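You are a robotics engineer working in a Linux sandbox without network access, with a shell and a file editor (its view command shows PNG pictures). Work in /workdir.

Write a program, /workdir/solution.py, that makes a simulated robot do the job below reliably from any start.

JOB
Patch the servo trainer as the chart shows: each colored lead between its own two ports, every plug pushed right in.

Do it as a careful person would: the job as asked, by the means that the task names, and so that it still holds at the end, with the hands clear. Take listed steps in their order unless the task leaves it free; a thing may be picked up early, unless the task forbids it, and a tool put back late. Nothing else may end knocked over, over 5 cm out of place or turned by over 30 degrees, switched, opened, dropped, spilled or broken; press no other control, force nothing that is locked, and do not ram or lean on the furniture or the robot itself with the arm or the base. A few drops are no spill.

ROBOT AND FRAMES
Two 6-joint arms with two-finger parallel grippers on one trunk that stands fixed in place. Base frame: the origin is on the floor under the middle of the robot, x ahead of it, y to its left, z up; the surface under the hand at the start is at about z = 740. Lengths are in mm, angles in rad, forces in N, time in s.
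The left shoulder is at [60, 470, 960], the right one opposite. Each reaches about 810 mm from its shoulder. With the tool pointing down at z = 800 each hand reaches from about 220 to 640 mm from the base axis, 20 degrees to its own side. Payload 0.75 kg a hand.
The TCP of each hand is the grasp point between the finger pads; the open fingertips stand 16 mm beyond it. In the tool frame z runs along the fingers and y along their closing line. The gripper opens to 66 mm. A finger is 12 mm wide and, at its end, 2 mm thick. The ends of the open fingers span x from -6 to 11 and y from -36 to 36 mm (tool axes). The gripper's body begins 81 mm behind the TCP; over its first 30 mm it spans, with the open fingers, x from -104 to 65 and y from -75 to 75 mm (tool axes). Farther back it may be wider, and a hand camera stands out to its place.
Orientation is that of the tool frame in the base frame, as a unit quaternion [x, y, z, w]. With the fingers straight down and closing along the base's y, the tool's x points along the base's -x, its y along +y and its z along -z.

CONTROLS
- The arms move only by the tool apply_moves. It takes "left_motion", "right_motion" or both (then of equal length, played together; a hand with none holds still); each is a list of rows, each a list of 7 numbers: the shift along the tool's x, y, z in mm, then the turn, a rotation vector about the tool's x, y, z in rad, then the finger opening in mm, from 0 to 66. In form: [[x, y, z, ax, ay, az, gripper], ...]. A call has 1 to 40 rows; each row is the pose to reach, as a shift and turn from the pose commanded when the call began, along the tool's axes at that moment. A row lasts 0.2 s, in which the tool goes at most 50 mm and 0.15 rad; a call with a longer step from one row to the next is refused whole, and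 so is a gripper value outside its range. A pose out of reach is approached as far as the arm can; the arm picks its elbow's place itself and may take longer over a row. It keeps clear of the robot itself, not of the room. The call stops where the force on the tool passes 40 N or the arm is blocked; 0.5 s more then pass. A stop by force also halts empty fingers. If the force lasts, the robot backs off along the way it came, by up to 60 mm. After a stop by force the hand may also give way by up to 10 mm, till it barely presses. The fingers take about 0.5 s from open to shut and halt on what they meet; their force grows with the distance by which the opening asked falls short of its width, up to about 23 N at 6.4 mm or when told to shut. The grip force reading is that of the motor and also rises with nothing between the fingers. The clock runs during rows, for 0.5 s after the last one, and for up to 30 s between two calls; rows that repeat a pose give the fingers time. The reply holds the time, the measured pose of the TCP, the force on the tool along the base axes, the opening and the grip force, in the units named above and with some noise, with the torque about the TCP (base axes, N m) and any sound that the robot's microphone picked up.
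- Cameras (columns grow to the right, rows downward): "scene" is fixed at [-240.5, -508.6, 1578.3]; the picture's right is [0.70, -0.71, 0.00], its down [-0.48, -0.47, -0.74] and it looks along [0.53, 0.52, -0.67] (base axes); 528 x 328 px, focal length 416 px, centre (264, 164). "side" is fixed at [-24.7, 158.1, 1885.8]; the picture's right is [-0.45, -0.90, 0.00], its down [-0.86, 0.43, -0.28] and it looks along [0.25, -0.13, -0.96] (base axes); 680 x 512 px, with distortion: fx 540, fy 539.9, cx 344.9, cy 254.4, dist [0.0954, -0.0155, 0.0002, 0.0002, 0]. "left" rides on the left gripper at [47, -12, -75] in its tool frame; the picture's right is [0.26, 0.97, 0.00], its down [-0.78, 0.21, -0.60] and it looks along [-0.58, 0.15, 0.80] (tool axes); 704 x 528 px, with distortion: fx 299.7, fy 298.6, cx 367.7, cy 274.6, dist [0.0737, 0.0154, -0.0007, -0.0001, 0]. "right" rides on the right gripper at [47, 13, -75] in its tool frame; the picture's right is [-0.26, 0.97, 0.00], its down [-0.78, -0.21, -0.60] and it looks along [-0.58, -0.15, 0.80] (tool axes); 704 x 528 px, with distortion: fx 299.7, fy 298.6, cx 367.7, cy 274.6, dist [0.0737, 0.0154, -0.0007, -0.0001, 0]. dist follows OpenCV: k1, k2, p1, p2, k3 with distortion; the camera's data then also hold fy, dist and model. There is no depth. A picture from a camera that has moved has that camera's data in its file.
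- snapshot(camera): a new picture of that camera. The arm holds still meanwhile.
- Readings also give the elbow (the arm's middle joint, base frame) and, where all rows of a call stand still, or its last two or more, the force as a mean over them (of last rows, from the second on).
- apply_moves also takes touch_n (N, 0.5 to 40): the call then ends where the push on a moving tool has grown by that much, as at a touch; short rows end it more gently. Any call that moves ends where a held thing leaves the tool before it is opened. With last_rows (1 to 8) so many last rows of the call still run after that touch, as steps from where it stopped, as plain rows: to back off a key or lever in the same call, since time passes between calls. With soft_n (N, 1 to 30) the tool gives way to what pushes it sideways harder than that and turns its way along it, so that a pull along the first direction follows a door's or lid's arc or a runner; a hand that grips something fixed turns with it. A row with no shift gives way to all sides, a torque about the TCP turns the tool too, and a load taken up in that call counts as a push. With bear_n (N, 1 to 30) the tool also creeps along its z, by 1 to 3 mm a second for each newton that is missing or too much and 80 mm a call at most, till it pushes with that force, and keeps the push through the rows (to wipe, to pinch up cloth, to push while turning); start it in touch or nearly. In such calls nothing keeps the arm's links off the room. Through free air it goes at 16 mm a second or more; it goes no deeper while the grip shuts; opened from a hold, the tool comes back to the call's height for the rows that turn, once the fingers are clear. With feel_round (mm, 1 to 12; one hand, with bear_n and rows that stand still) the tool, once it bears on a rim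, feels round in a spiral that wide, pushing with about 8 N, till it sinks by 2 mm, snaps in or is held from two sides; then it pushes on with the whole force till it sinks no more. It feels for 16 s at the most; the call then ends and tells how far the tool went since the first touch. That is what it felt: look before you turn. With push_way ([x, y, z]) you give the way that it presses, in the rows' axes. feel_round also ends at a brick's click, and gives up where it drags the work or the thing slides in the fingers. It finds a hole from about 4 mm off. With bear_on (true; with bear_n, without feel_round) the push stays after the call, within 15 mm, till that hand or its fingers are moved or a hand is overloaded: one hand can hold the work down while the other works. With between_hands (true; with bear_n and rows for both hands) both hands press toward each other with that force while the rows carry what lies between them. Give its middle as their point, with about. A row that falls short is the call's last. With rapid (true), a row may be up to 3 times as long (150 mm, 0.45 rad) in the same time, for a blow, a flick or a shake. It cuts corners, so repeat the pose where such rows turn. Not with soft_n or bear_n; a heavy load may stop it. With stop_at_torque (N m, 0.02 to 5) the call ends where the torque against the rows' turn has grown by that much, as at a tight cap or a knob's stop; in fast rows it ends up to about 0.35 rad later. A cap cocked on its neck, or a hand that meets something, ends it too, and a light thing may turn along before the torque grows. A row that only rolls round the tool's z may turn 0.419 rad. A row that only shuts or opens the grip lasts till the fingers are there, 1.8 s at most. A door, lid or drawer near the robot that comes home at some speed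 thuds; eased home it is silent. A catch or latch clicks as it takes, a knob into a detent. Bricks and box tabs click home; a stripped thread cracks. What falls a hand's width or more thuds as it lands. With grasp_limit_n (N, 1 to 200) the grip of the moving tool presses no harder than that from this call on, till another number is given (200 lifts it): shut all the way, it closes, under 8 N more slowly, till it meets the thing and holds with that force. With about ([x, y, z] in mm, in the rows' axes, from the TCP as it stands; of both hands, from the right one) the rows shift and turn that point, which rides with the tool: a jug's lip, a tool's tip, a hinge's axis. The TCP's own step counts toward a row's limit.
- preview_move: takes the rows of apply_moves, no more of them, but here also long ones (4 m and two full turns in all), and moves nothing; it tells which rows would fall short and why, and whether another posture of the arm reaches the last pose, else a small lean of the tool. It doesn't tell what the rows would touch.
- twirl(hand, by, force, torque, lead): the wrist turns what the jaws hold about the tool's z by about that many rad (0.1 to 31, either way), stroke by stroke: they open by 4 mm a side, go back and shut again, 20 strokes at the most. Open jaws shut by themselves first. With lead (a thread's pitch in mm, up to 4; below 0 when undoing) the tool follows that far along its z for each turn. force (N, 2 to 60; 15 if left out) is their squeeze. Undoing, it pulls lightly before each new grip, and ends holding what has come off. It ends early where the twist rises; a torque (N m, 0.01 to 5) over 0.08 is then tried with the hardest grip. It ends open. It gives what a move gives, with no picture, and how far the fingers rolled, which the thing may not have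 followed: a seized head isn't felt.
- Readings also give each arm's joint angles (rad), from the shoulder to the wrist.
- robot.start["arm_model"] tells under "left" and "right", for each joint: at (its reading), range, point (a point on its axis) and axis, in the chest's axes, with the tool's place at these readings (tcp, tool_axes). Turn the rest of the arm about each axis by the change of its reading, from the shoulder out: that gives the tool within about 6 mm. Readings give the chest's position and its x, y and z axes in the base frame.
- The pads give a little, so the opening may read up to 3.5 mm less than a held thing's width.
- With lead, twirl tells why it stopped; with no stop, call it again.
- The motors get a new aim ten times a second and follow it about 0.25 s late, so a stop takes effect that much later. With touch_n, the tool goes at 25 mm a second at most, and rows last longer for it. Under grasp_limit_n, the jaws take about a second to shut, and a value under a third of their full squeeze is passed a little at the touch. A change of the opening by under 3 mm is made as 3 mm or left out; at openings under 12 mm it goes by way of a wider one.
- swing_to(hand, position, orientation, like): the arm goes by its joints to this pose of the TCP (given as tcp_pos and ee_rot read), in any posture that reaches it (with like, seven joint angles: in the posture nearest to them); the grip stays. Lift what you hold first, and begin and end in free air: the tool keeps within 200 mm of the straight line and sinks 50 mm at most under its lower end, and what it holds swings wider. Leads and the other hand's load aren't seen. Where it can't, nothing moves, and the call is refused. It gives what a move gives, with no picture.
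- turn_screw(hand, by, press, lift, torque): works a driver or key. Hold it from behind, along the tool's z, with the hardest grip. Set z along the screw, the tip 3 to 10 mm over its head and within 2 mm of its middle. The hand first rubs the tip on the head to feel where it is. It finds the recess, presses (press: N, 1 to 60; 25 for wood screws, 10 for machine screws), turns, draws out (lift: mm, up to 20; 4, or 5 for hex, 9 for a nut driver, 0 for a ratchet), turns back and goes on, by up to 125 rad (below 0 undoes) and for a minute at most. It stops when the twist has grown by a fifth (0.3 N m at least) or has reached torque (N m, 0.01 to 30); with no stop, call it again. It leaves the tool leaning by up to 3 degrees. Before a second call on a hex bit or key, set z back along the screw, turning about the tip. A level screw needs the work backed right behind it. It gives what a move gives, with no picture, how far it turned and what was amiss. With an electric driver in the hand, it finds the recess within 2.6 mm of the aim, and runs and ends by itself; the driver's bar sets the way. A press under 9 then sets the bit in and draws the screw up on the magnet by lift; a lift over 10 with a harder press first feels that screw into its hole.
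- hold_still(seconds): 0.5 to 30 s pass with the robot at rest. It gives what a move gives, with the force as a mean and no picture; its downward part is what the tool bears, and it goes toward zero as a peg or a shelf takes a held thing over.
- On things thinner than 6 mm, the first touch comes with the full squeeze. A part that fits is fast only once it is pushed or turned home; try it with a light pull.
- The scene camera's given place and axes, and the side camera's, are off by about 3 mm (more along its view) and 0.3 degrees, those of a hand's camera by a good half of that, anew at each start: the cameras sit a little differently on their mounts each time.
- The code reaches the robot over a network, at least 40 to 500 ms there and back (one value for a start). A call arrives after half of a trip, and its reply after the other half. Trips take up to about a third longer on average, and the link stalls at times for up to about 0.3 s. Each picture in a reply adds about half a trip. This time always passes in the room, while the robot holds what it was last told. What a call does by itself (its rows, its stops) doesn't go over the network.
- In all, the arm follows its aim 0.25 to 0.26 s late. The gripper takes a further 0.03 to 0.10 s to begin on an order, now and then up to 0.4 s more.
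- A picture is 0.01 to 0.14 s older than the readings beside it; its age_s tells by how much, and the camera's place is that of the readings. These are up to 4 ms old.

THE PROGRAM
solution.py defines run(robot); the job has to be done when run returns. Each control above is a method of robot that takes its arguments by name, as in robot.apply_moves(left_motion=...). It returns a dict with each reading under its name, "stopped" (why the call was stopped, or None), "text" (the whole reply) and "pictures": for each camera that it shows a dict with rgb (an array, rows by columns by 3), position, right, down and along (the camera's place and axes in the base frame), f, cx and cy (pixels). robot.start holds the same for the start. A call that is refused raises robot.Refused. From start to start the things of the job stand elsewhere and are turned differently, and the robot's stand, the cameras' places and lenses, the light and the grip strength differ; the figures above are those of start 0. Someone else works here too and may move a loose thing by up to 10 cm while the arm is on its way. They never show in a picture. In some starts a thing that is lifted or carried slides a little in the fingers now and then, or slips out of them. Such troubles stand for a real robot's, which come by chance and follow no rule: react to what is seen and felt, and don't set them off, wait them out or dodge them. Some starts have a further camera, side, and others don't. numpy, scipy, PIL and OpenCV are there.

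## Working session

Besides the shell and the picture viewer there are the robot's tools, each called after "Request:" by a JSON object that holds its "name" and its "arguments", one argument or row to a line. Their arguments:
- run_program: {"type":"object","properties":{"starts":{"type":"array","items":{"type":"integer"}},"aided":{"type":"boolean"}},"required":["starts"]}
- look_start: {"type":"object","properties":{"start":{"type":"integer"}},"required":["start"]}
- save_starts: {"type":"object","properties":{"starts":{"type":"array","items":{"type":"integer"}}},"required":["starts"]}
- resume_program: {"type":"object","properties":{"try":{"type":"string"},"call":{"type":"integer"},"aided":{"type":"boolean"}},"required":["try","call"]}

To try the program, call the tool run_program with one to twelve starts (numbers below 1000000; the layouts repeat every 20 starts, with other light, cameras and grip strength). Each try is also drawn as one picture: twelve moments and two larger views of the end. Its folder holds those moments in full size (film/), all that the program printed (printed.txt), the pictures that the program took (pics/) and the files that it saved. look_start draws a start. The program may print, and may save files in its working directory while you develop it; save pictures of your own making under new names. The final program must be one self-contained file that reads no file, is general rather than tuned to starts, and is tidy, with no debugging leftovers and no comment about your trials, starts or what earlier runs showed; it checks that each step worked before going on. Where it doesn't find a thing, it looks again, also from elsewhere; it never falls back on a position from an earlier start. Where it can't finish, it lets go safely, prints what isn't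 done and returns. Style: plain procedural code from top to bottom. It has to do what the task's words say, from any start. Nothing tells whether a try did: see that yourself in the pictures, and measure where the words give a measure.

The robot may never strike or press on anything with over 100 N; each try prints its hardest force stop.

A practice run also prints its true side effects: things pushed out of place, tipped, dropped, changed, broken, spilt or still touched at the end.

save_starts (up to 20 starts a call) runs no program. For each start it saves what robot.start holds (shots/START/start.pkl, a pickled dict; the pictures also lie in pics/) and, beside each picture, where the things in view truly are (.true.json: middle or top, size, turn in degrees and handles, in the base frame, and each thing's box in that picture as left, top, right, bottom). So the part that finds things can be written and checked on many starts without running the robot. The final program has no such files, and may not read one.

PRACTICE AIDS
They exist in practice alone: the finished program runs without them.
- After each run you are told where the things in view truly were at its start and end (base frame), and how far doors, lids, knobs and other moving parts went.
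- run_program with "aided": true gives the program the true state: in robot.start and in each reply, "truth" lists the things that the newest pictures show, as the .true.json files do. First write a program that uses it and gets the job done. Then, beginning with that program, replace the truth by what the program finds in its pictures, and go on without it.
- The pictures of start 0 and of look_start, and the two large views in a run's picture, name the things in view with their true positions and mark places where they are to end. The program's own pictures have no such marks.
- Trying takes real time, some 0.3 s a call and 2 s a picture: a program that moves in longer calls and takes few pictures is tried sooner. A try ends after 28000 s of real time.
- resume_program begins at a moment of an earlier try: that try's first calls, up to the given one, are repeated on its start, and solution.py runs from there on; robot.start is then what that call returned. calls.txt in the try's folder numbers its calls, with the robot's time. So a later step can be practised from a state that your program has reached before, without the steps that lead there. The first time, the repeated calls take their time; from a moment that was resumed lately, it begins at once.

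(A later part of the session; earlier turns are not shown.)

```bash
cd /workdir; cat src/c_trainer.py src/g_start.py
```

```text
# ---------------------------------------------------------------- the trainer

def local(t):
    return inv(S["trainer"]) @ t


def trainer_edges():
    """Points on the printed edges, with the way from dark to light and the face's normal."""
    front, top = [-1, 0, 0], [0, 0, 1]
    rows = []
    for y in PORT_Y:
        for angle in np.arange(16) * np.pi / 8:
            out = np.array([0, np.cos(angle), np.sin(angle)])
            rows.append([np.array([0, y, PORT_Z]) + RING_R * out, -out, front])
    for first, last in MODULES:
        high, low = PORT_Y[first] + PANEL_HALF, PORT_Y[last] - PANEL_HALF
        for y in np.linspace(low + 6, high - 6, int((high - low) / 8)):
            rows.append([[0, y, PANEL_Z[1]], [0, 0, 1], front])
            rows.append([[0, y, PANEL_Z[0]], [0, 0, -1], front])
            rows.append([[LABEL_X[0], y, BOX_SIZE[2]], [-1, 0, 0], top])
            rows.append([[LABEL_X[1], y, BOX_SIZE[2]], [1, 0, 0], top])
        for y, way in ((high, 1), (low, -1)):
            if abs(y) < PORT_Y[0]:
                for u in np.linspace(0.1, 0.9, 14):
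                    rows.append([[0, y, PANEL_Z[0] + u * np.ptp(PANEL_Z)], [0, way, 0], front])
                    rows.append([[LABEL_X[0] + u * np.ptp(LABEL_X), y, BOX_SIZE[2]], [0, way, 0], top])
    return np.array(rows, float).transpose(1, 0, 2)


EDGES, EDGE_WAYS, EDGE_FACES = trainer_edges()


def edges_in_view(view, seen):
    """Pixels, normals and visibility of the edges, for the trainer's pose in the camera's frame."""
    points = carry(seen, EDGES)
    rot = seen[:3, :3].T
    uv = pixels(view, points)
    along = pixels(view, points + 0.1 * np.cross(EDGE_FACES, EDGE_WAYS) @ rot) - uv
    across = pixels(view, points + 0.1 * EDGE_WAYS @ rot) - uv
    normals = np.c_[-along[:, 1], along[:, 0]]
    normals *= (np.sign((normals * across).sum(1)) / (np.linalg.norm(normals, axis=1) + 1e-9))[:, None]
    facing = ((EDGE_FACES @ rot) * points).sum(1) < -0.3 * np.linalg.norm(points, axis=1)
    clear = sample(view["clear"], uv, 0.0) > 0.99 if "clear" in view else np.isfinite(sample(view["gray"], uv))
    return uv, normals, facing & clear & (points[:, 2] > 20)


def track_trainer(view, seen, spans, prior=(30.0, 0.2)):
    """Fit the trainer's pose in the camera's frame to the picture's edges."""
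    weights = 1.0 / np.repeat(prior, 3)
    first = seen
    for span in spans:
        uv, normals, visible = edges_in_view(view, seen)
        offset, peak, level, ok = edge_search(view["gray"], uv, normals, span)
        ok &= visible & (peak > 0.08 * level) & (peak > 2.5)
        if ok.sum() < 12:
            return {"seen": seen, "hits": 0, "share": 0.0}
        target, normals, points = (uv + offset[:, None] * normals)[ok], normals[ok], EDGES[ok]
        for _ in range(4):
            at = carry(seen, points)
            here = pixels(view, at)
            miss = ((here - target) * normals).sum(1)
            slope = np.stack([((pixels(view, at + 0.01 * e) - here) * normals).sum(1) * 100 for e in np.eye(3)], 1)
            jac = np.c_[slope, np.cross(at, slope)]
            trust = 1 / (1 + (miss * 6 / span) ** 2) / 0.3
            info = jac.T @ (jac * trust[:, None])
            step = np.linalg.solve(info + np.diag(weights ** 2),
                                   -jac.T @ (miss * trust) - weights ** 2 * untwist(seen @ inv(first)))
            seen = twist(step) @ seen
    hits = int((np.abs(miss) < 0.7).sum())
    return {"seen": seen, "hits": hits, "share": hits / visible.sum(), "info": info}


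def trainer_guesses(view, count=4):
    """Likely trainer poses: its dark labels on the white top, matched in a view from above."""
    scale = 3.0
    xs, ys = np.meshgrid(np.arange(-21, 87, scale), np.arange(-348, 349, scale), indexing="ij")
    template = ((xs > 0) & (np.abs(ys) < BOX_SIZE[1])).astype(np.float32)
    template[(xs <= 0) | (np.abs(ys) >= BOX_SIZE[1])] = 0.5
    for first, last in MODULES:
        template[(xs > LABEL_X[0]) & (xs < LABEL_X[1]) & (ys < PORT_Y[first] + PANEL_HALF)
                 & (ys > PORT_Y[last] - PANEL_HALF)] = 0.0
    template = cv2.GaussianBlur(template, (0, 0), 0.8)
    template -= cv2.GaussianBlur(template, (0, 0), 3.0)
    gx, gy = np.meshgrid(np.arange(300, 850, scale), np.arange(-650, 750, scale), indexing="ij")
    grid = np.stack([gx, gy, np.full_like(gx, TABLE_Z + BOX_SIZE[2])], -1)
    found = []
    for yaw in np.arange(-20, 20.1, 1.0):
        frame = shift(550, 0, 0) @ turn("z", yaw) @ shift(-550, 0, 0)
        flat = np.log(sample(view["gray"], project(view, carry(frame, grid)), 60.0) + 20)
        flat = np.clip(flat - cv2.GaussianBlur(flat, (0, 0), 3.0), -0.3, 0.3)
        match = cv2.matchTemplate(flat, template, cv2.TM_CCORR)
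        for _ in range(2):
            i, j = np.unravel_index(match.argmax(), match.shape)
            found.append((match[i, j], frame @ shift(gx[i, j] - xs[0, 0], gy[i, j] - ys[0, 0], TABLE_Z)))
            match[max(i - 5, 0):i + 6, max(j - 10, 0):j + 11] = -np.inf
    guesses = []
    for _, guess in sorted(found, key=lambda item: -item[0]):
        if all(np.linalg.norm(guess[:3, 3] - known[:3, 3]) > 25 for known in guesses):
            guesses.append(guess)
    return guesses[:count]


def sight_trainer(view, trainer, doubt):
    """Fit the trainer in a hand's picture; the hand may be turned by up to doubt from where it seems."""
    expected = inv(view["pose"]) @ trainer
    if doubt < 0.02:
        return track_trainer(view, expected, (4, 3, 2, 2), (3.0, 0.02))
    _, normals, visible = edges_in_view(view, expected)
    soft = np.log(cv2.GaussianBlur(view["gray"], (0, 0), 2.5) + 15)
    slopes = np.dstack(np.gradient(soft)[::-1])
    steps = np.arange(-doubt, doubt + 1e-6, 0.016)
    turns = np.stack(np.meshgrid(steps, steps, steps[::2]), -1).reshape(-1, 3)
    fits = []
    for pivot in carry(inv(S[view["hand"]]["mount"]), [(0, 0, 0), (0, 0, -S[view["hand"]]["hand"])]):
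        points = carry(expected, EDGES[visible][::2]) - pivot
        moved = points @ Rotation.from_rotvec(turns).as_matrix().transpose(0, 2, 1) + pivot
        rise = (sample(slopes, pixels(view, moved), 0.0) * normals[visible][::2]).sum(-1)
        score = np.clip(rise, -0.04, 0.04).sum(1)
        for _ in range(8):
            best = turns[score.argmax()]
            score[np.abs(turns - best).max(1) < 0.02] = -np.inf
            seen = pose(pos=pivot) @ twist(np.r_[0, 0, 0, best]) @ pose(pos=-pivot) @ expected
            fits.append(track_trainer(view, seen, (8, 6, 6, 4, 3, 2, 2), (12.0, 0.05)))
    return max(fits, key=lambda fit: fit["hits"])


def add_sight(view, fit):
    if fit["hits"] < 60 or fit["share"] < 0.55:
        return False
    spread = 3 * np.linalg.inv(fit["info"] + np.eye(6) * 1e-4) + np.diag(np.repeat([0.25, 0.001], 3) ** 2)
    S["sights"].append({"hand": view["hand"], "q": view["q"], "seen": fit["seen"],
                        "weight": np.linalg.cholesky(np.linalg.inv(spread)).T})
    return True


def calibrate():
    """Fit the trainer's place and each arm's joint and tool errors to all sights of the trainer."""
    arm_spread = [0.012, 0.008, 0.008, 0.04, 0.04, 0.04, 3, 3, 3, 0.01, 0.01, 0.04]
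    spread = np.r_[1e3, 1e3, 1.0, 1.0, arm_spread, arm_spread]

    def placed(x):
        return pose(about_z(x[3]), [x[0], x[1], TABLE_Z + x[2]])

    def misses(x):
        out = []
        for sight in S["sights"]:
            hand = sight["hand"]
            camera = true_pose(hand, sight["q"], x[4:16] if hand == "left" else x[16:]) @ S[hand]["mount"]
            miss = sight["weight"] @ untwist(inv(camera) @ placed(x) @ inv(sight["seen"]))
            out.append(miss / (1 + miss @ miss / 40) ** 0.35)
        return np.r_[np.ravel(out), x / spread]

    trainer = S["trainer"]
    x = np.r_[trainer[:3, 3] - [0, 0, TABLE_Z], np.radians(heading(trainer)), S["left"]["errors"], S["right"]["errors"]]
    x = least_squares(misses, x, x_scale=np.minimum(spread, 5), max_nfev=12).x
    S["trainer"], S["left"]["errors"], S["right"]["errors"] = placed(x), x[4:16], x[16:]
    return np.linalg.norm(misses(x)[:-len(x)].reshape(-1, 6), axis=1)



# ---------------------------------------------------------------- getting bearings

BEARING_POSES = ((-210, 150, 260, -15, 40), (-140, 100, 190, -30, 40), (-120, 150, 130, 15, 35), (-190, 250, 110, -45, 20),
                 (-140, 330, 140, -80, 25), (-190, 100, 100, 0, 5), (-130, 80, 125, 60, 30), (-45, 60, 155, 0, 25),
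                 (-45, 250, 155, 0, 25))


def likely_trainers(pictures):
    fits = []
    for picture in pictures:
        view = make_view(picture)
        for guess in trainer_guesses(view):
            fits.append((track_trainer(view, inv(view["pose"]) @ guess, (3, 2, 2), (5.0, 0.005))["hits"], guess))
    return [guess for _, guess in sorted(fits, key=lambda fit: -fit[0])]


def learn_hand(hand):
    """Look at the trainer from several postures to learn where this hand truly is."""
    views, found = [], 0
    for x, y, z, yaw, tilt in BEARING_POSES:
        place = [S["trainer"][0, 3] + x, SIDE[hand] * y, TABLE_Z + z]
        q = posture(hand, tool_at(place, SIDE[hand] * yaw, tilt))
        if q is None or clearance(hand, q, 66, 40) < 10 or not travel(hand, q, 66):
            continue
        views.append(look(hand))
        fit = sight_trainer(views[-1], S["trainer"], 0.05 if found else 0.13)
        say(hand, "sight", fit["hits"], round(fit["share"], 2))  #D
        if add_sight(views[-1], fit):
            found += 1
            calibrate()
        elif not found and len(views) == 2:
            break
    if found < 3:
        return False
    off = find_fingers(views)
    miss = calibrate()
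    say(hand, off, miss, S["trainer"][:3, 3], S[hand]["errors"] * np.repeat([57.3, 57.3, 1, 57.3], 3))  #D
    return True


def get_bearings(robot):
    """Find the trainer and calibrate both hands on it."""
    for hand in HANDS:
        set_up_arm(hand, robot.start)
    take_readings(robot.start)
    for hand in HANDS:
        swing(hand, parking(hand))
    pictures = [robot.start["pictures"][name] for name in ("side", "scene") if name in robot.start["pictures"]]
    for attempt in range(4):
        if attempt:
            camera = ("scene", "left", "right")[attempt - 1]
            pictures = [S["robot"].snapshot(camera=camera)["pictures"][camera]]
        S["trainer"], S["sights"] = likely_trainers(pictures)[0], []
        say("trainer guess", S["trainer"][:3, 3])  #D
        if all(learn_hand(hand) for hand in HANDS):
            return True
        for hand in HANDS:
            S[hand]["errors"] = np.zeros(12)
            swing(hand, parking(hand))
    return False
```

```bash
cd /workdir; cat src/d_hand.py src/e_plug.py src/f_route.py src/h_chart.py
```

```text
# ---------------------------------------------------------------- the fingers

FINGER_BLADE = [(7, 0, 16), (7, 2, 16), (-3, 0, 16), (-3, 2, 16), (12.7, 14, -12), (12, 2.7, -12), (16, 26, -35),
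                (16, 5, -35), (-22, 26, -35), (-21.5, 5, -35), (-31, 7, -58), (-31, 30, -58), (16, 30, -58)]
FINGER_ROOT = [(16, 5, -35), (16, 26, -35), (24, 6, -44), (24, 29, -44), (28, 7, -54), (28, 30, -54), (27, 7, -63),
               (27, 30, -63), (18, 7, -80), (18, 30, -80), (-26, 7, -80), (-26, 30, -80), (-31, 7, -58), (-31, 30, -58)]
FINGER_EDGES = (((-2.7, -0.15, 16), (-21.3, 5.1, -35), (-1, -1, 0)), ((6.9, 1.95, 16), (12.75, 13.75, -12), (1, 1, 0)))


def on_finger(points, side, opening):
    return (np.array(points, float) + [0, opening / 2, 0]) * [1, side, 1]


def find_fingers(views):
    """Correct the camera's place on the hand by the outline of the fingers in its pictures."""
    arm, view = S[views[0]["hand"]], views[0]
    brightest = np.max([each["gray"] for each in views], axis=0)
    opening = np.mean([each["opening"] for each in views])
    points, ways, outs = [], [], []
    for side in (-1, 1):
        for tip, root, out in FINGER_EDGES:
            tip, root = on_finger([tip, root], side, opening)
            for u in np.linspace(0.1, 0.95, 14):
                points.append(tip + u * (root - tip))
                ways.append(0.01 * (root - tip))
                outs.append(np.array(out) * [0.1, 0.1 * side, 0])
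    points = np.array(points)

    def seen(at):
        return pixels(view, carry(inv(arm["nominal mount"]), at))

    along = seen(points + ways) - seen(points)
    normals = np.c_[-along[:, 1], along[:, 0]] / np.linalg.norm(along, axis=1)[:, None]
    normals *= np.sign(((seen(points + outs) - seen(points)) * normals).sum(1))[:, None]
    off = np.zeros(3)
    for span in (22, 12, 6, 3, 2):
        offset, peak, _, ok = edge_search(brightest, seen(points + off), normals, span)
        ok &= peak > 5
        target = seen(points + off) + offset[:, None] * normals
        off = least_squares(lambda x: np.r_[((seen(points + x) - target) * normals).sum(1)[ok], x * 0.05],
                            off, loss="cauchy", f_scale=span / 5).x
    if ok.sum() >= 30:
        arm["mount"] = pose(pos=-off) @ arm["nominal mount"]
    return off, ok.sum()


def clear_of_fingers(view):
    """1 where the picture is not hidden by the hand's own fingers."""
    clear = np.ones(view["gray"].shape, np.float32)
    steps = np.linspace(0, 1, 8)[:, None]
    for side in (-1, 1):
        for part in (FINGER_BLADE, FINGER_ROOT):
            corners = carry(inv(S[view["hand"]]["mount"]), on_finger(part, side, view["opening"]))
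            points = (corners[:, None, None] * steps + corners[None, :, None] * (1 - steps)).reshape(-1, 3)
            outline = cv2.convexHull(pixels(view, points[points[:, 2] > 3]).round().astype(np.int32))
            cv2.fillConvexPoly(clear, outline, 0.0)
    return cv2.erode(clear, np.ones((3, 3), np.uint8))



# ---------------------------------------------------------------- seeing the plugs

HUES = {"red": (3, 19, 0.35), "orange": (-42, 21, 0.3), "yellow": (-82, 16, 0.35),
        "green": (-156, 36, 0.22), "blue": (122, 25, 0.5)}
COLORS = tuple(HUES) + ("black",)
BODY_R, BODY_HALF, PIN_R, PIN_TIP, TAIL = 7.0, 17.0, 3.0, 47.0, -27.0
SIDES, FRONT, REAR, PIN, TIP = range(5)


def ramp(x, low, high):
    return np.clip((x - low) / (high - low), 0, 1)


def color_masks(relative):
    """How much each pixel, given relative to the ground's color, looks like each lead."""
    level = np.log(np.maximum(relative, 0) + 0.035)
    red, blue = level[..., 0] - level[..., 1], level[..., 2] - level[..., 1]
    strength, hue, shade = np.hypot(red, blue), np.degrees(np.arctan2(blue, red)), relative.mean(-1)
    masks = {color: ramp(np.abs(wrap(hue - middle)), width + 4, width - 4) * ramp(strength, 0.6 * least, 1.4 * least)
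             for color, (middle, width, least) in HUES.items()}
    hollow = cv2.morphologyEx(level[..., 0], cv2.MORPH_BLACKHAT, np.ones((45, 45), np.uint8))
    deep = ramp(shade, 0.25, 0.15) * ramp(hollow + blue - red, 0.1, 0.3)
    dark = (ramp(shade, 0.65, 0.45) * np.maximum(ramp(blue - red, 0.0, 0.15), deep)
            * ramp(strength, 0.75, 0.55) * (1 - masks["green"]))
    ridge = cv2.morphologyEx(level.max(-1), cv2.MORPH_BLACKHAT, np.ones((7, 7), np.uint8))
    colored = cv2.dilate(np.max(list(masks.values()), axis=0), np.ones((7, 7), np.uint8))
    masks["black"] = np.maximum(dark, ramp(ridge, 0.25, 0.55) * (1 - colored))
    return {color: mask.astype(np.float32) for color, mask in masks.items()}


def add_colors(view):
    """Add the colors relative to the table's, and a mask for each lead, to a view."""
    if "masks" in view:
        return
    rgb = cv2.GaussianBlur(view["rgb"], (0, 0), 0.6)
    x, y = np.meshgrid(np.arange(-270, -15, 6), np.arange(-480, 480, 6))
    uv = project(view, carry(S["trainer"], np.stack([x, y, 0 * x], -1)))
    table = sample(rgb, uv[sample(view["clear"], uv, 0.0) > 0.99])
    table = table[np.isfinite(table).all(1)]
    if len(table) > 80:
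        S[view["hand"]]["table"] = np.median(table[table.sum(1) >= np.median(table.sum(1))], axis=0)
    view["relative"] = rgb / S[view["hand"]]["table"]
    view["masks"], view["signals"] = color_masks(view["relative"]), {}


def color_signal(view, color):
    """A picture that is high on this lead and, for the bright colors, zero on the table and its shadows."""
    relative = view["relative"]
    if color == "black":
        return -0.5 * np.log(relative.mean(2) + 0.1)
    hue = np.radians(HUES[color][0])
    return relative @ np.float32([np.cos(hue), -np.cos(hue) - np.sin(hue), np.sin(hue)]) / (relative.mean(2) + 0.3)


def body_section():
    """Points round the body's section, a square with round corners, and their outward ways."""
    angles = np.arange(72) * np.pi / 36
    ring = np.c_[0 * angles, np.cos(angles), np.sin(angles)]
    ring *= 6.85 / (np.abs(ring) ** 3.6).sum(1, keepdims=True) ** (1 / 3.6)
    outs = ring * np.abs(ring) ** 1.6
    return ring, outs / np.linalg.norm(outs, axis=1, keepdims=True)


SECTION, SECTION_OUTS = body_section()


def plug_outline(eye):
    """Points of a plug's outline as seen from eye, with their outward ways, their tangents and their parts."""
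    toward, away = np.arctan2(eye[2], eye[1]), np.hypot(eye[1], eye[2])
    axis, rows = np.array([1.0, 0, 0]), []
    facing = (SECTION_OUTS * (eye - SECTION)).sum(1) > 0
    first = int(np.argmax(facing & ~np.roll(facing, 1)))
    last = first + facing.sum() - 1
    for k, side in ((first, -1), (last % 72, 1)):
        rows += [[x * axis + SECTION[k], SECTION_OUTS[k], axis, [SIDES] * 3] for x in np.linspace(-15, 15, 12)]
        angle = toward + side * np.arccos(min(PIN_R / away, 1.0))
        out = np.array([0, np.cos(angle), np.sin(angle)])
        rows += [[x * axis + PIN_R * out, out, axis, [PIN] * 3] for x in np.linspace(22, 43, 8)]
    for end in (-1, 1):
        low, high = (last, first + 72) if end * eye[0] > BODY_HALF else (first, last)
        for k in (low + (high - low) * np.linspace(0.07, 0.93, 15)).round().astype(int) % 72:
            rows.append([end * (BODY_HALF - 0.4) * axis + 0.965 * SECTION[k], end * axis,
                         SECTION_OUTS[k, [0, 2, 1]] * [0, -1, 1], [FRONT if end > 0 else REAR] * 3])
    ball = (PIN_TIP - 2.7) * axis
    across = np.array([0, -np.sin(toward), np.cos(toward)])
    ahead = np.cross(across, eye - ball) / np.linalg.norm(eye - ball)
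    ahead *= np.sign(ahead[0])
    for angle in np.linspace(-0.6, 0.6, 5):
        out = ahead * np.cos(angle) + across * np.sin(angle)
        rows.append([ball + PIN_R * out, out, across * np.cos(angle) - ahead * np.sin(angle), [TIP] * 3])
    points, outs, ways, parts = np.array(rows, float).transpose(1, 0, 2)
    parts, rays = parts[:, 0], points - eye
    nearest = points - rays * ((points[:, 1:] * rays[:, 1:]).sum(1) / (rays[:, 1:] ** 2).sum(1))[:, None]
    off_axis = np.hypot(nearest[:, 1], nearest[:, 2])
    hidden = (parts == REAR) & (off_axis < 4.6) | (parts == FRONT) & (off_axis < 3.6) & (eye[0] > BODY_HALF)
    hidden |= (parts >= PIN) & (points[:, 0] - rays[:, 0] * BODY_R / away < BODY_HALF + 2)
    return points[~hidden], outs[~hidden], ways[~hidden], parts[~hidden]


def outline_in_view(view, color, plug, span):
    """Match a plug's outline to the picture: points, their pixels, normals and parts, and how many are in sight."""
    points, outs, ways, parts = plug_outline((inv(plug) @ view["pose"])[:3, 3])
    uv, along, across = project(view, carry(plug, [points, points + 0.1 * ways, points + 0.1 * outs]))
    normals = (along - uv)[:, ::-1] * [-1, 1] / (np.linalg.norm(along - uv, axis=1)[:, None] + 1e-9)
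    normals *= np.sign(((across - uv) * normals).sum(1))[:, None]
    clear = sample(view["clear"], uv, 0.0) > 0.99
    offset, peak, _, ok = edge_search(-view["signals"][color], uv, normals, span)
    inside = 2.5 + np.array([0, 2.0 * view["f"][0] / apart(plug, view["pose"]) * (color == "black")])[:, None, None]
    ok &= (peak > 0.035) & (sample(view["masks"][color], uv + (offset[:, None] - inside) * normals, 0.0).max(0) > 0.25)
    dark_offset, dark_peak, level, dark_ok = darker = edge_search(view["gray"], uv, normals, span)
    sharp = dark_ok & (dark_peak > np.maximum(0.13 * level, 5)) & (parts == REAR) & ~(ok & (peak * level > dark_peak))
    offset, ok = np.where(sharp, dark_offset, offset), (ok | sharp) & (parts < PIN)
    if span <= 4:
        lighter = edge_search(-view["gray"], uv, normals, span)
        pin_offset, pin_peak, _, pin_ok = np.where(dark_peak > 0.7 * lighter[1], darker, lighter)
        offset = np.where(parts >= PIN, pin_offset, offset)
        ok |= (parts >= PIN) & (pin_ok > 0) & (pin_peak > 3)
    ok &= clear
    return points[ok], (uv + offset[:, None] * normals)[ok], normals[ok], parts[ok], int((clear & (parts < PIN)).sum())


def fit_plug(view, color, first, spread, spans, pin_weight=0.1, roll=0):
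    """Fit a plug's pose to its outline; spread is the doubt of first along and about its three axes."""
    add_colors(view)
    if color not in view["signals"]:
        view["signals"][color] = color_signal(view, color)
    plug, bloom = first, 0.0
    weights = 1.0 / np.r_[spread, 0.5] ** 2
    for span in spans:
        points, target, normals, parts, in_sight = outline_in_view(view, color, plug @ turn("x", roll), span)
        points = carry(turn("x", roll), points)
        for _ in range(3):
            here, *moved = project(view, carry(plug, points + 0.01 * np.eye(4, 3, -1)[:, None]))
            slope = ((moved - here) * normals).sum(-1).T * 100
            miss = ((here - target) * normals).sum(1) + bloom * (parts < PIN)
            jac = np.c_[slope, np.cross(points, slope), parts < PIN]
            trust = np.where(parts >= PIN, pin_weight, 1.0) / (1 + (miss * 2.5 / span) ** 2) / span ** 2
            step = np.linalg.solve(jac.T @ (jac * trust[:, None]) + np.diag(weights),
                                   -jac.T @ (miss * trust) - weights * np.r_[untwist(inv(first) @ plug), bloom])
            plug, bloom = plug @ twist(step), bloom + step[6]
    sides, front, rear, pin, tip = np.bincount(parts[np.abs(miss) < 1.3].astype(int), minlength=5).tolist()
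    return {"pose": plug, "color": color, "hits": sides + front + rear, "share": (sides + front + rear) / max(in_sight, 1),
            "ends": front + rear, "rear": rear, "pin": pin + tip, "tip": tip}


def hits_box(eye, points, low, high):
    """Which rays from eye through the points pass through a box."""
    rays = np.where(np.abs(points - eye) < 1e-6, 1e-6, points - eye)
    a, b = (np.array(low) - eye) / rays, (np.array(high) - eye) / rays
    return np.minimum(a, b).max(-1) < np.maximum(a, b).min(-1)


MAP_STEP = 1.5
MAP_X, MAP_Y = np.meshgrid(np.arange(-360, 120, MAP_STEP), np.arange(-680, 680, MAP_STEP), indexing="ij")


def on_map(layer, points):
    return sample(layer, (points[..., 1::-1] - [MAP_Y[0, 0], MAP_X[0, 0]]) / MAP_STEP, 0.0)


def flat_masks(view, height):
    """The leads' masks laid onto a level plane over the table, and where the view shows that plane."""
    add_colors(view)
    eye = (inv(S["trainer"]) @ view["pose"])[:3, 3]
    grid = np.stack([MAP_X, MAP_Y, np.full_like(MAP_X, height)], -1)
    near = np.hypot(MAP_X - eye[0], MAP_Y - eye[1]) < 1.6 * eye[2]
    uv = np.full(MAP_X.shape + (2,), -9.0)
    uv[near] = project(view, carry(S["trainer"], grid[near]))
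    shown = sample(view["clear"], uv, 0.0) > 0.5
    for box in [((0, -BOX_SIZE[1], height - 1), BOX_SIZE)] + [plugged_box(port) for port in S["plugged"]]:
        shown[shown] = ~hits_box(eye, grid[shown], *box)
    return {color: sample(mask, uv, 0.0) * shown for color, mask in view["masks"].items()}, shown


def plugs_on_table(view, colors=COLORS, known=()):
    """The plugs that lie on the table in this picture, in the base frame; the known ones are looked for in their places too."""
    flats = flat_masks(view, BODY_R)[0]
    along, across = np.meshgrid(np.arange(-15, 15.1, 3), np.arange(-5, 5.1, 2.5))
    body = np.c_[along.ravel(), across.ravel()]
    flanks = np.array([(a, b) for a in np.arange(-15, 15.1, 5) for b in (-13.0, 13.0)])
    shoulders = np.array([(a, b) for a in (-26.0, 26.0) for b in (-7.0, 7.0)])
    tries = np.stack(np.meshgrid(np.arange(-8, 9), np.arange(-8, 9), np.arange(0, 180, 7.5)), -1).reshape(-1, 3)
    cos, sin = np.cos(np.radians(tries[:, 2:])), np.sin(np.radians(tries[:, 2:]))
    plugs = []

    def filled(flat, i, j, marks):
        return sample(flat, np.stack([j + tries[:, 1:2] + (sin * marks[:, 0] + cos * marks[:, 1]) / MAP_STEP,
                                      i + tries[:, :1] + (cos * marks[:, 0] - sin * marks[:, 1]) / MAP_STEP], -1), 0.0).mean(1)

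    for color in colors:
        flat = flats[color]
        thick = cv2.GaussianBlur(flat, (0, 0), 4.0 / MAP_STEP) - 0.7 * cv2.GaussianBlur(flat, (0, 0), 20.0 / MAP_STEP)
        for _ in range(8):
            i, j = np.unravel_index(thick.argmax(), thick.shape)
            if thick[i, j] < 0.4:
                break
            thick[max(i - 12, 0):i + 13, max(j - 12, 0):j + 13] = 0
            score = filled(flat, i, j, body) - 0.6 * filled(flat, i, j, flanks) - 0.3 * filled(flat, i, j, shoulders)
            if score.max() < 0.35:
                continue
            di, dj, yaw = tries[score.argmax()]
            guess = shift(MAP_X[i, j] + di * MAP_STEP, MAP_Y[i, j] + dj * MAP_STEP, BODY_R) @ turn("z", yaw)
            plugs += filter(None, [settle_plug(view, color, S["trainer"] @ guess)])
    for old in known:
        if all(apart(old["pose"], other["pose"]) > 6 for other in plugs):
            if on_map(flats[old["color"]], carry(local(old["pose"]), np.c_[body, 0 * body[:, 0]])).mean() > 0.3:
                plugs += filter(None, [settle_plug(view, old["color"], old["pose"])])
    distinct = []
    for plug in sorted(plugs, key=lambda plug: -plug["merit"]):
        if all((np.abs(inv(levelled(other["pose"])) @ plug["pose"])[:2, 3] > (28, 11)).any() for other in distinct):
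            distinct.append(plug)
    return distinct


def cord_score(view, color, plug):
    """How much the picture shows a cord behind this plug and a pin in front, rather than the other way round."""
    def band(image, stations, width):
        uv = project(view, carry(plug, [[[a, b, -0.5] for b in np.linspace(-width, width, 21)] for a in stations]))
        return sample(image, uv, 0.0), (sample(view["clear"], uv[:, 10], 0.0) > 0.5) / len(stations)

    def cord(stations, width):
        values, shown = band(view["masks"][color], stations, width)
        return (values.max(1) - 0.5) @ shown

    def dullness(stations):
        values, shown = band(view["signals"][color], stations, 1.5)
        return np.clip(2 * (values.mean(1) - body) + 0.3, -1.0, 0.4) @ shown

    if color != "black":
        near = np.arange(24, 44, 2.0)
        return cord(-near, 5) - cord(near, 5)
    near, far = np.arange(20, 31, 1.0), np.arange(54, 76, 2.0)
    body = np.median(band(view["signals"][color], np.arange(-14, 15, 2.0), 4)[0])
    return 1.5 * (dullness(-near) - dullness(near)) + 0.5 * (cord(-far, 12) - cord(far, 12))


def settle_plug(view, color, guess):
    """Fit a plug that lies flat or, seen from close by, on a cord or on its edge, and tell which way its pin points."""
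    size = view["f"][0] / apart(guess, view["pose"])
    wide, fits = max(int(5 * size), 5), []
    for height, roll in ((0, 0), (4, 0), (1, 45))[:3 if size > 1.6 else 1]:
        first = shift(0, 0, S["trainer"][2, 3] + BODY_R + height - guess[2, 3]) @ levelled(guess) @ turn("x", roll)
        spreads = [(10, 3, 3, 0.2, 0.1, 0.12)] * 2 if height else [(10, 10, 0.5, 0.02, 0.01, 0.3), (5, 5, 1.0, 0.06, 0.03, 0.2)]
        plug = fit_plug(view, color, first, spreads[0], (wide, max(wide // 2, 5), 5))["pose"]
        score = cord_score(view, color, levelled(plug))
        fit = fit_plug(view, color, plug @ turn("z", 180 * (score < 0)), spreads[1], (4, 3, 2, 2))
        fits.append({**fit, "sure": abs(score), "merit": fit["hits"] - 4 * (height > 0)})
    fit = max(fits, key=lambda fit: fit["merit"])
    x, y = fit["pose"][:2, 3]
    matches = fit["hits"] >= 20 and fit["share"] > (0.5 if size > 1.6 else 0.62) and fit["ends"] >= 4
    free = box_distance(carry(local(fit["pose"]), [(TAIL, 0, 0), (-TAIL, 0, 0)]), *FIXTURES[0]) > -2
    return fit if matches and free and x > STAND_X + 2 and abs(y) < 610 else None


# ---------------------------------------------------------------- keeping clear

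FINGER_SECTIONS = np.array([(-80, -26, 18, 7, 30), (-55, -31, 28, 7, 30), (-35, -22, 16, 5, 26), (0, -9, 10, 1.5, 10),
                            (16, -3, 7, 0, 2)])
HAND_BLOCKS = (((-40, -75, -110), (28, 75, -75)), ((35, -28, -100), (62, 28, -68)),
               ((-118, -22, -140), (-40, 22, -85)), ((-40, -45, -200), (40, 45, -110)))
FIXTURES = (((0, -BOX_SIZE[1], -10), BOX_SIZE), ((35, -358, -10), (65, 358, 12)),
            ((52, -300, 0), (106, -247, 122)), ((135, -600, 0), (400, 600, 300)))
STAND_X, STAND_Z = 180.0, 840.0
HAND_Y, ELBOW_Y, ELBOW_X = 600.0, 520.0, -130.0


def block_points(low, high, step):
    axes = [np.linspace(a, b, int((b - a) / step) + 2) for a, b in zip(low, high)]
    return np.stack(np.meshgrid(*axes), -1).reshape(-1, 3)


def finger_points():
    rows = []
    for z in np.linspace(-80, 16, 17):
        front, back, inner, outer = (np.interp(z, FINGER_SECTIONS[:, 0], column) for column in FINGER_SECTIONS.T[1:])
        rows += [(x, y, z) for x in np.linspace(front, back, 4) for y in (inner, outer)]
    return np.array(rows)


BODY_POINTS = np.concatenate([block_points(low, high, 15) for low, high in HAND_BLOCKS])
FINGER_POINTS = finger_points()


def box_distance(points, low, high):
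    beyond = np.maximum(np.subtract(low, points), np.subtract(points, high))
    return (np.linalg.norm(np.maximum(beyond, 0), axis=1) + np.minimum(beyond.max(1), 0)).min(initial=50.0)


def plugged_box(port):
    return (TAIL - BODY_HALF - 4, PORT_Y[port] - 8, PORT_Z - 8), (0, PORT_Y[port] + 8, PORT_Z + 8)


def clearance(hand, q, opening, floor=-5.0, held=None):
    """The arm's least distance from the trainer, its plugs, the stand and the walls, and its fingers' from floor."""
    fingers = np.r_[on_finger(FINGER_POINTS, 1, opening), on_finger(FINGER_POINTS, -1, opening)]
    if held is not None:
        fingers = np.r_[fingers, carry(held, [(x, 0, 0) for x in (TAIL, 0, BODY_HALF, 32, PIN_TIP + 3)])]
    points, tool = np.r_[fingers, BODY_POINTS], true_pose(hand, q)
    local = carry(inv(S["trainer"]) @ tool, points)
    gaps = [local[:len(fingers), 2].min() - floor, local[len(fingers):, 2].min() - 18]
    near = local[(local[:, 0] > -80) & (local[:, 2] < 320)]
    gaps += [box_distance(near, *box) for box in FIXTURES + tuple(plugged_box(port) for port in S["plugged"])]
    by_motors, _, (_, _, elbow, *_) = arm_chain(hand, q)
    for frame in (tool, by_motors):
        placed = carry(frame, points)
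        gaps += [np.maximum(placed[:, 0] - STAND_X, placed[:, 2] - STAND_Z).min(), HAND_Y - np.abs(placed[:, 1]).max()]
    return min(gaps + [ELBOW_Y - abs(elbow[1]), elbow[0] - ELBOW_X])


def route(hand, start, goal, lift, step):
    """Postures from start to goal: the wrist's joints turn evenly while the TCP goes over an arch of this height."""
    first, last = motor_pose(hand, start)[:3, 3], motor_pose(hand, goal)[:3, 3]
    turning = np.abs(goal - start)[3:].sum()
    count = int(max((np.linalg.norm(last - first) + 2 * lift) / step, turning / 0.14)) + 2
    q, path = start, []
    for u in np.arange(1, count) / count:
        point = first + u * (last - first) + [0, 0, lift * np.sin(np.pi * u) ** 0.5]
        q = np.r_[q[:3], (start + u * (goal - start))[3:]]
        for _ in range(5):
            miss = point - motor_pose(hand, q)[:3, 3]
            jac = jacobian(hand, q)[:, :3]
            q[:3] += np.clip(np.linalg.solve(jac.T @ jac + 100 * np.eye(3), jac.T @ miss), -0.2, 0.2)
            q[2] = np.clip(q[2], 0.6, 2.9)
        path.append(q)
    return path + [goal]


def best_route(hand, start, goal, opening, step=40, held=None):
    """The lowest route that keeps clear, with its least clearance."""
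    def room(q):
        return clearance(hand, q, opening, 20, held)

    wanted, best = min(room(start), room(goal), 15) - 1, None
    for lift in (0, 25, 60) if held is not None else (0, 25, 60, 120, 180):
        path = route(hand, start, goal, lift, step)
        least = min(room(q) for q in path)
        if best is None or least > best[1] + 1:
            best = path, least
        if least >= wanted:
            break
    return best


def parking(hand):
    return joints_for(hand, tool_at([290, SIDE[hand] * 490, 1030], 0, 10))


def rise(hand):
    """Draw the hand straight up from wherever it is low."""
    here = hand_pose(hand)
    height = TABLE_Z + 110 - here[2, 3]
    if height > 10:
        go(hand, shift(0, 0, height) @ here, 15, rest=0)


def park(hand):
    if np.abs(S[hand]["q"] - parking(hand)).max() > 0.2:
        rise(hand)
        if not follow(hand, best_route(hand, S[hand]["q"], parking(hand), 66)[0], rest=0):
            swing(hand, parking(hand))


def travel(hand, goal, grip):
    """Take an empty hand to a posture, once the other hand is out of the way."""
    park(OTHER[hand])
    for _ in range(2):
        path, least = best_route(hand, S[hand]["q"], goal, max(grip, S[hand]["opening"]))
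        if least > 0 and follow(hand, path, grip):
            return True
        say("travel failed", least)  #D
        park(hand)
        set_grip(hand, grip)
    return False


def look_at(point, distance, tilts=(-7, 8, 22), yaws=(0,), hands=HANDS):
    """A picture with this point of the trainer's frame in its clear part, from the handiest side, or None."""
    point = carry(S["trainer"], point)
    options = []
    for hand, share, tilt, yaw, roll in itertools.product(hands, (1.0, 0.8, 0.65), tilts, yaws, (0, 15, 30)):
        tool = tool_at(np.zeros(3), yaw, tilt, -SIDE[hand] * roll) @ turn("z", SIDE[hand] * 15)
        tool[:3, 3] = point - carry(tool @ S[hand]["mount"], np.array([0, -0.51, 0.86]) * distance * share)
        q = posture(hand, tool)
        if q is not None:
            cost = strain(q) + 10 * (1 - share) + abs(tilt - tilts[0]) / 15 + roll / 15 + abs(yaw - yaws[0]) / 30
            options.append((cost + np.abs(q - S[hand]["q"])[:3].max(), hand, q))
    for _, hand, q in sorted(options, key=lambda option: option[0]):
        if clearance(hand, q, 66, 60) > 15:
            return look(hand) if travel(hand, q, 66) else None
    return None


# ---------------------------------------------------------------- the chart

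CHART_X, CHART_Z = 245.0, 190.0


def wiring_in(view):
    """Each color's two ports, from the chart's row of dots, which is spaced like the ports; None if unreadable."""
    y, z = np.meshgrid(np.arange(450, -450, -1.0), np.arange(CHART_Z + 170, CHART_Z - 130, -1.0))
    uv = project(view, carry(S["trainer"], np.stack([np.full_like(y, CHART_X), y, z], -1)))
    rgb = cv2.GaussianBlur(sample(view["rgb"], uv, 0.0), (0, 0), 1.2) + 5
    ink = rgb / cv2.morphologyEx(rgb, cv2.MORPH_CLOSE, np.ones((25, 25), np.uint8))
    ink[sample(view["clear"], uv, 0.0) < 0.99] = 1.0
    red, blue = ink[..., 0] - ink[..., 1], ink[..., 2] - ink[..., 1]
    hue = np.degrees(np.arctan2(blue, red))
    nearest = np.argmin([np.abs(wrap(hue - middle)) for middle, _, _ in HUES.values()], axis=0)
    marks = [cv2.morphologyEx(((nearest == k) & (np.hypot(red, blue) > 0.17)).astype(np.uint8), cv2.MORPH_OPEN,
                              np.ones((3, 3), np.uint8)) for k in range(len(HUES))]
    rows, columns = y.shape
    lines = []
    for slope in np.arange(-0.16, 0.161, 0.005):
        across = np.clip((np.arange(rows)[:, None] + slope * (np.arange(columns) - columns / 2)).round().astype(int), 0, rows - 1)
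        sheared = np.array([mark[across, np.arange(columns)] for mark in marks])
        runs = (sheared[..., 1:] > sheared[..., :-1]).sum(-1)
        for row in np.flatnonzero((runs == 2).all(0) & (sheared.sum(-1) < 45).all(0)):
            lines.append((int(sheared[:, row].sum()), sheared[:, row], ink[across[row], np.arange(columns)].mean(1)))
    for _, profiles, shade in sorted(lines, key=lambda item: -item[0])[:20]:
        dots = sorted((np.mean(run), color) for profile, color in zip(profiles, HUES)
                      for run in ndimage.value_indices(ndimage.label(profile)[0], ignore_value=0).values())
        if len(dots) != 10:
            continue
        at, fits = np.array([column for column, _ in dots]), []
        for black in itertools.combinations(range(12), 2):
            others = np.delete(np.arange(12), black)
            a, b, c = np.linalg.lstsq(np.c_[PORT_Y[others], np.ones(10), -at * PORT_Y[others]], at, rcond=None)[0]
            expected = (a * PORT_Y + b) / (c * PORT_Y + 1)
            if np.interp(expected[list(black)], np.arange(columns), shade).max() < 0.6:
                fits.append((np.abs(expected[others] - at).max(), black, others))
        if fits and min(fit[0] for fit in fits) < 3.5:
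            _, black, others = min(fits, key=lambda fit: fit[0])
            return {"black": black, **{color: tuple(int(port) for port, dot in zip(others, dots) if dot[1] == color)
                                       for color in HUES}}
    return None


def read_chart():
    """Look at the chart, from other places too if need be, till two readings agree."""
    readings = []
    for y, distance, z in ((-40, 400, 0), (40, 400, 0), (0, 450, -30), (-120, 450, 0), (120, 450, 0), (0, 350, 30)):
        view = look_at((CHART_X, y, CHART_Z + z), distance, tilts=(60, 50, 70))
        wiring = view and wiring_in(view)
        if wiring and wiring in readings:
            return wiring
        readings += [wiring] if wiring else []
    return readings[0] if len(readings) == 1 else None
```

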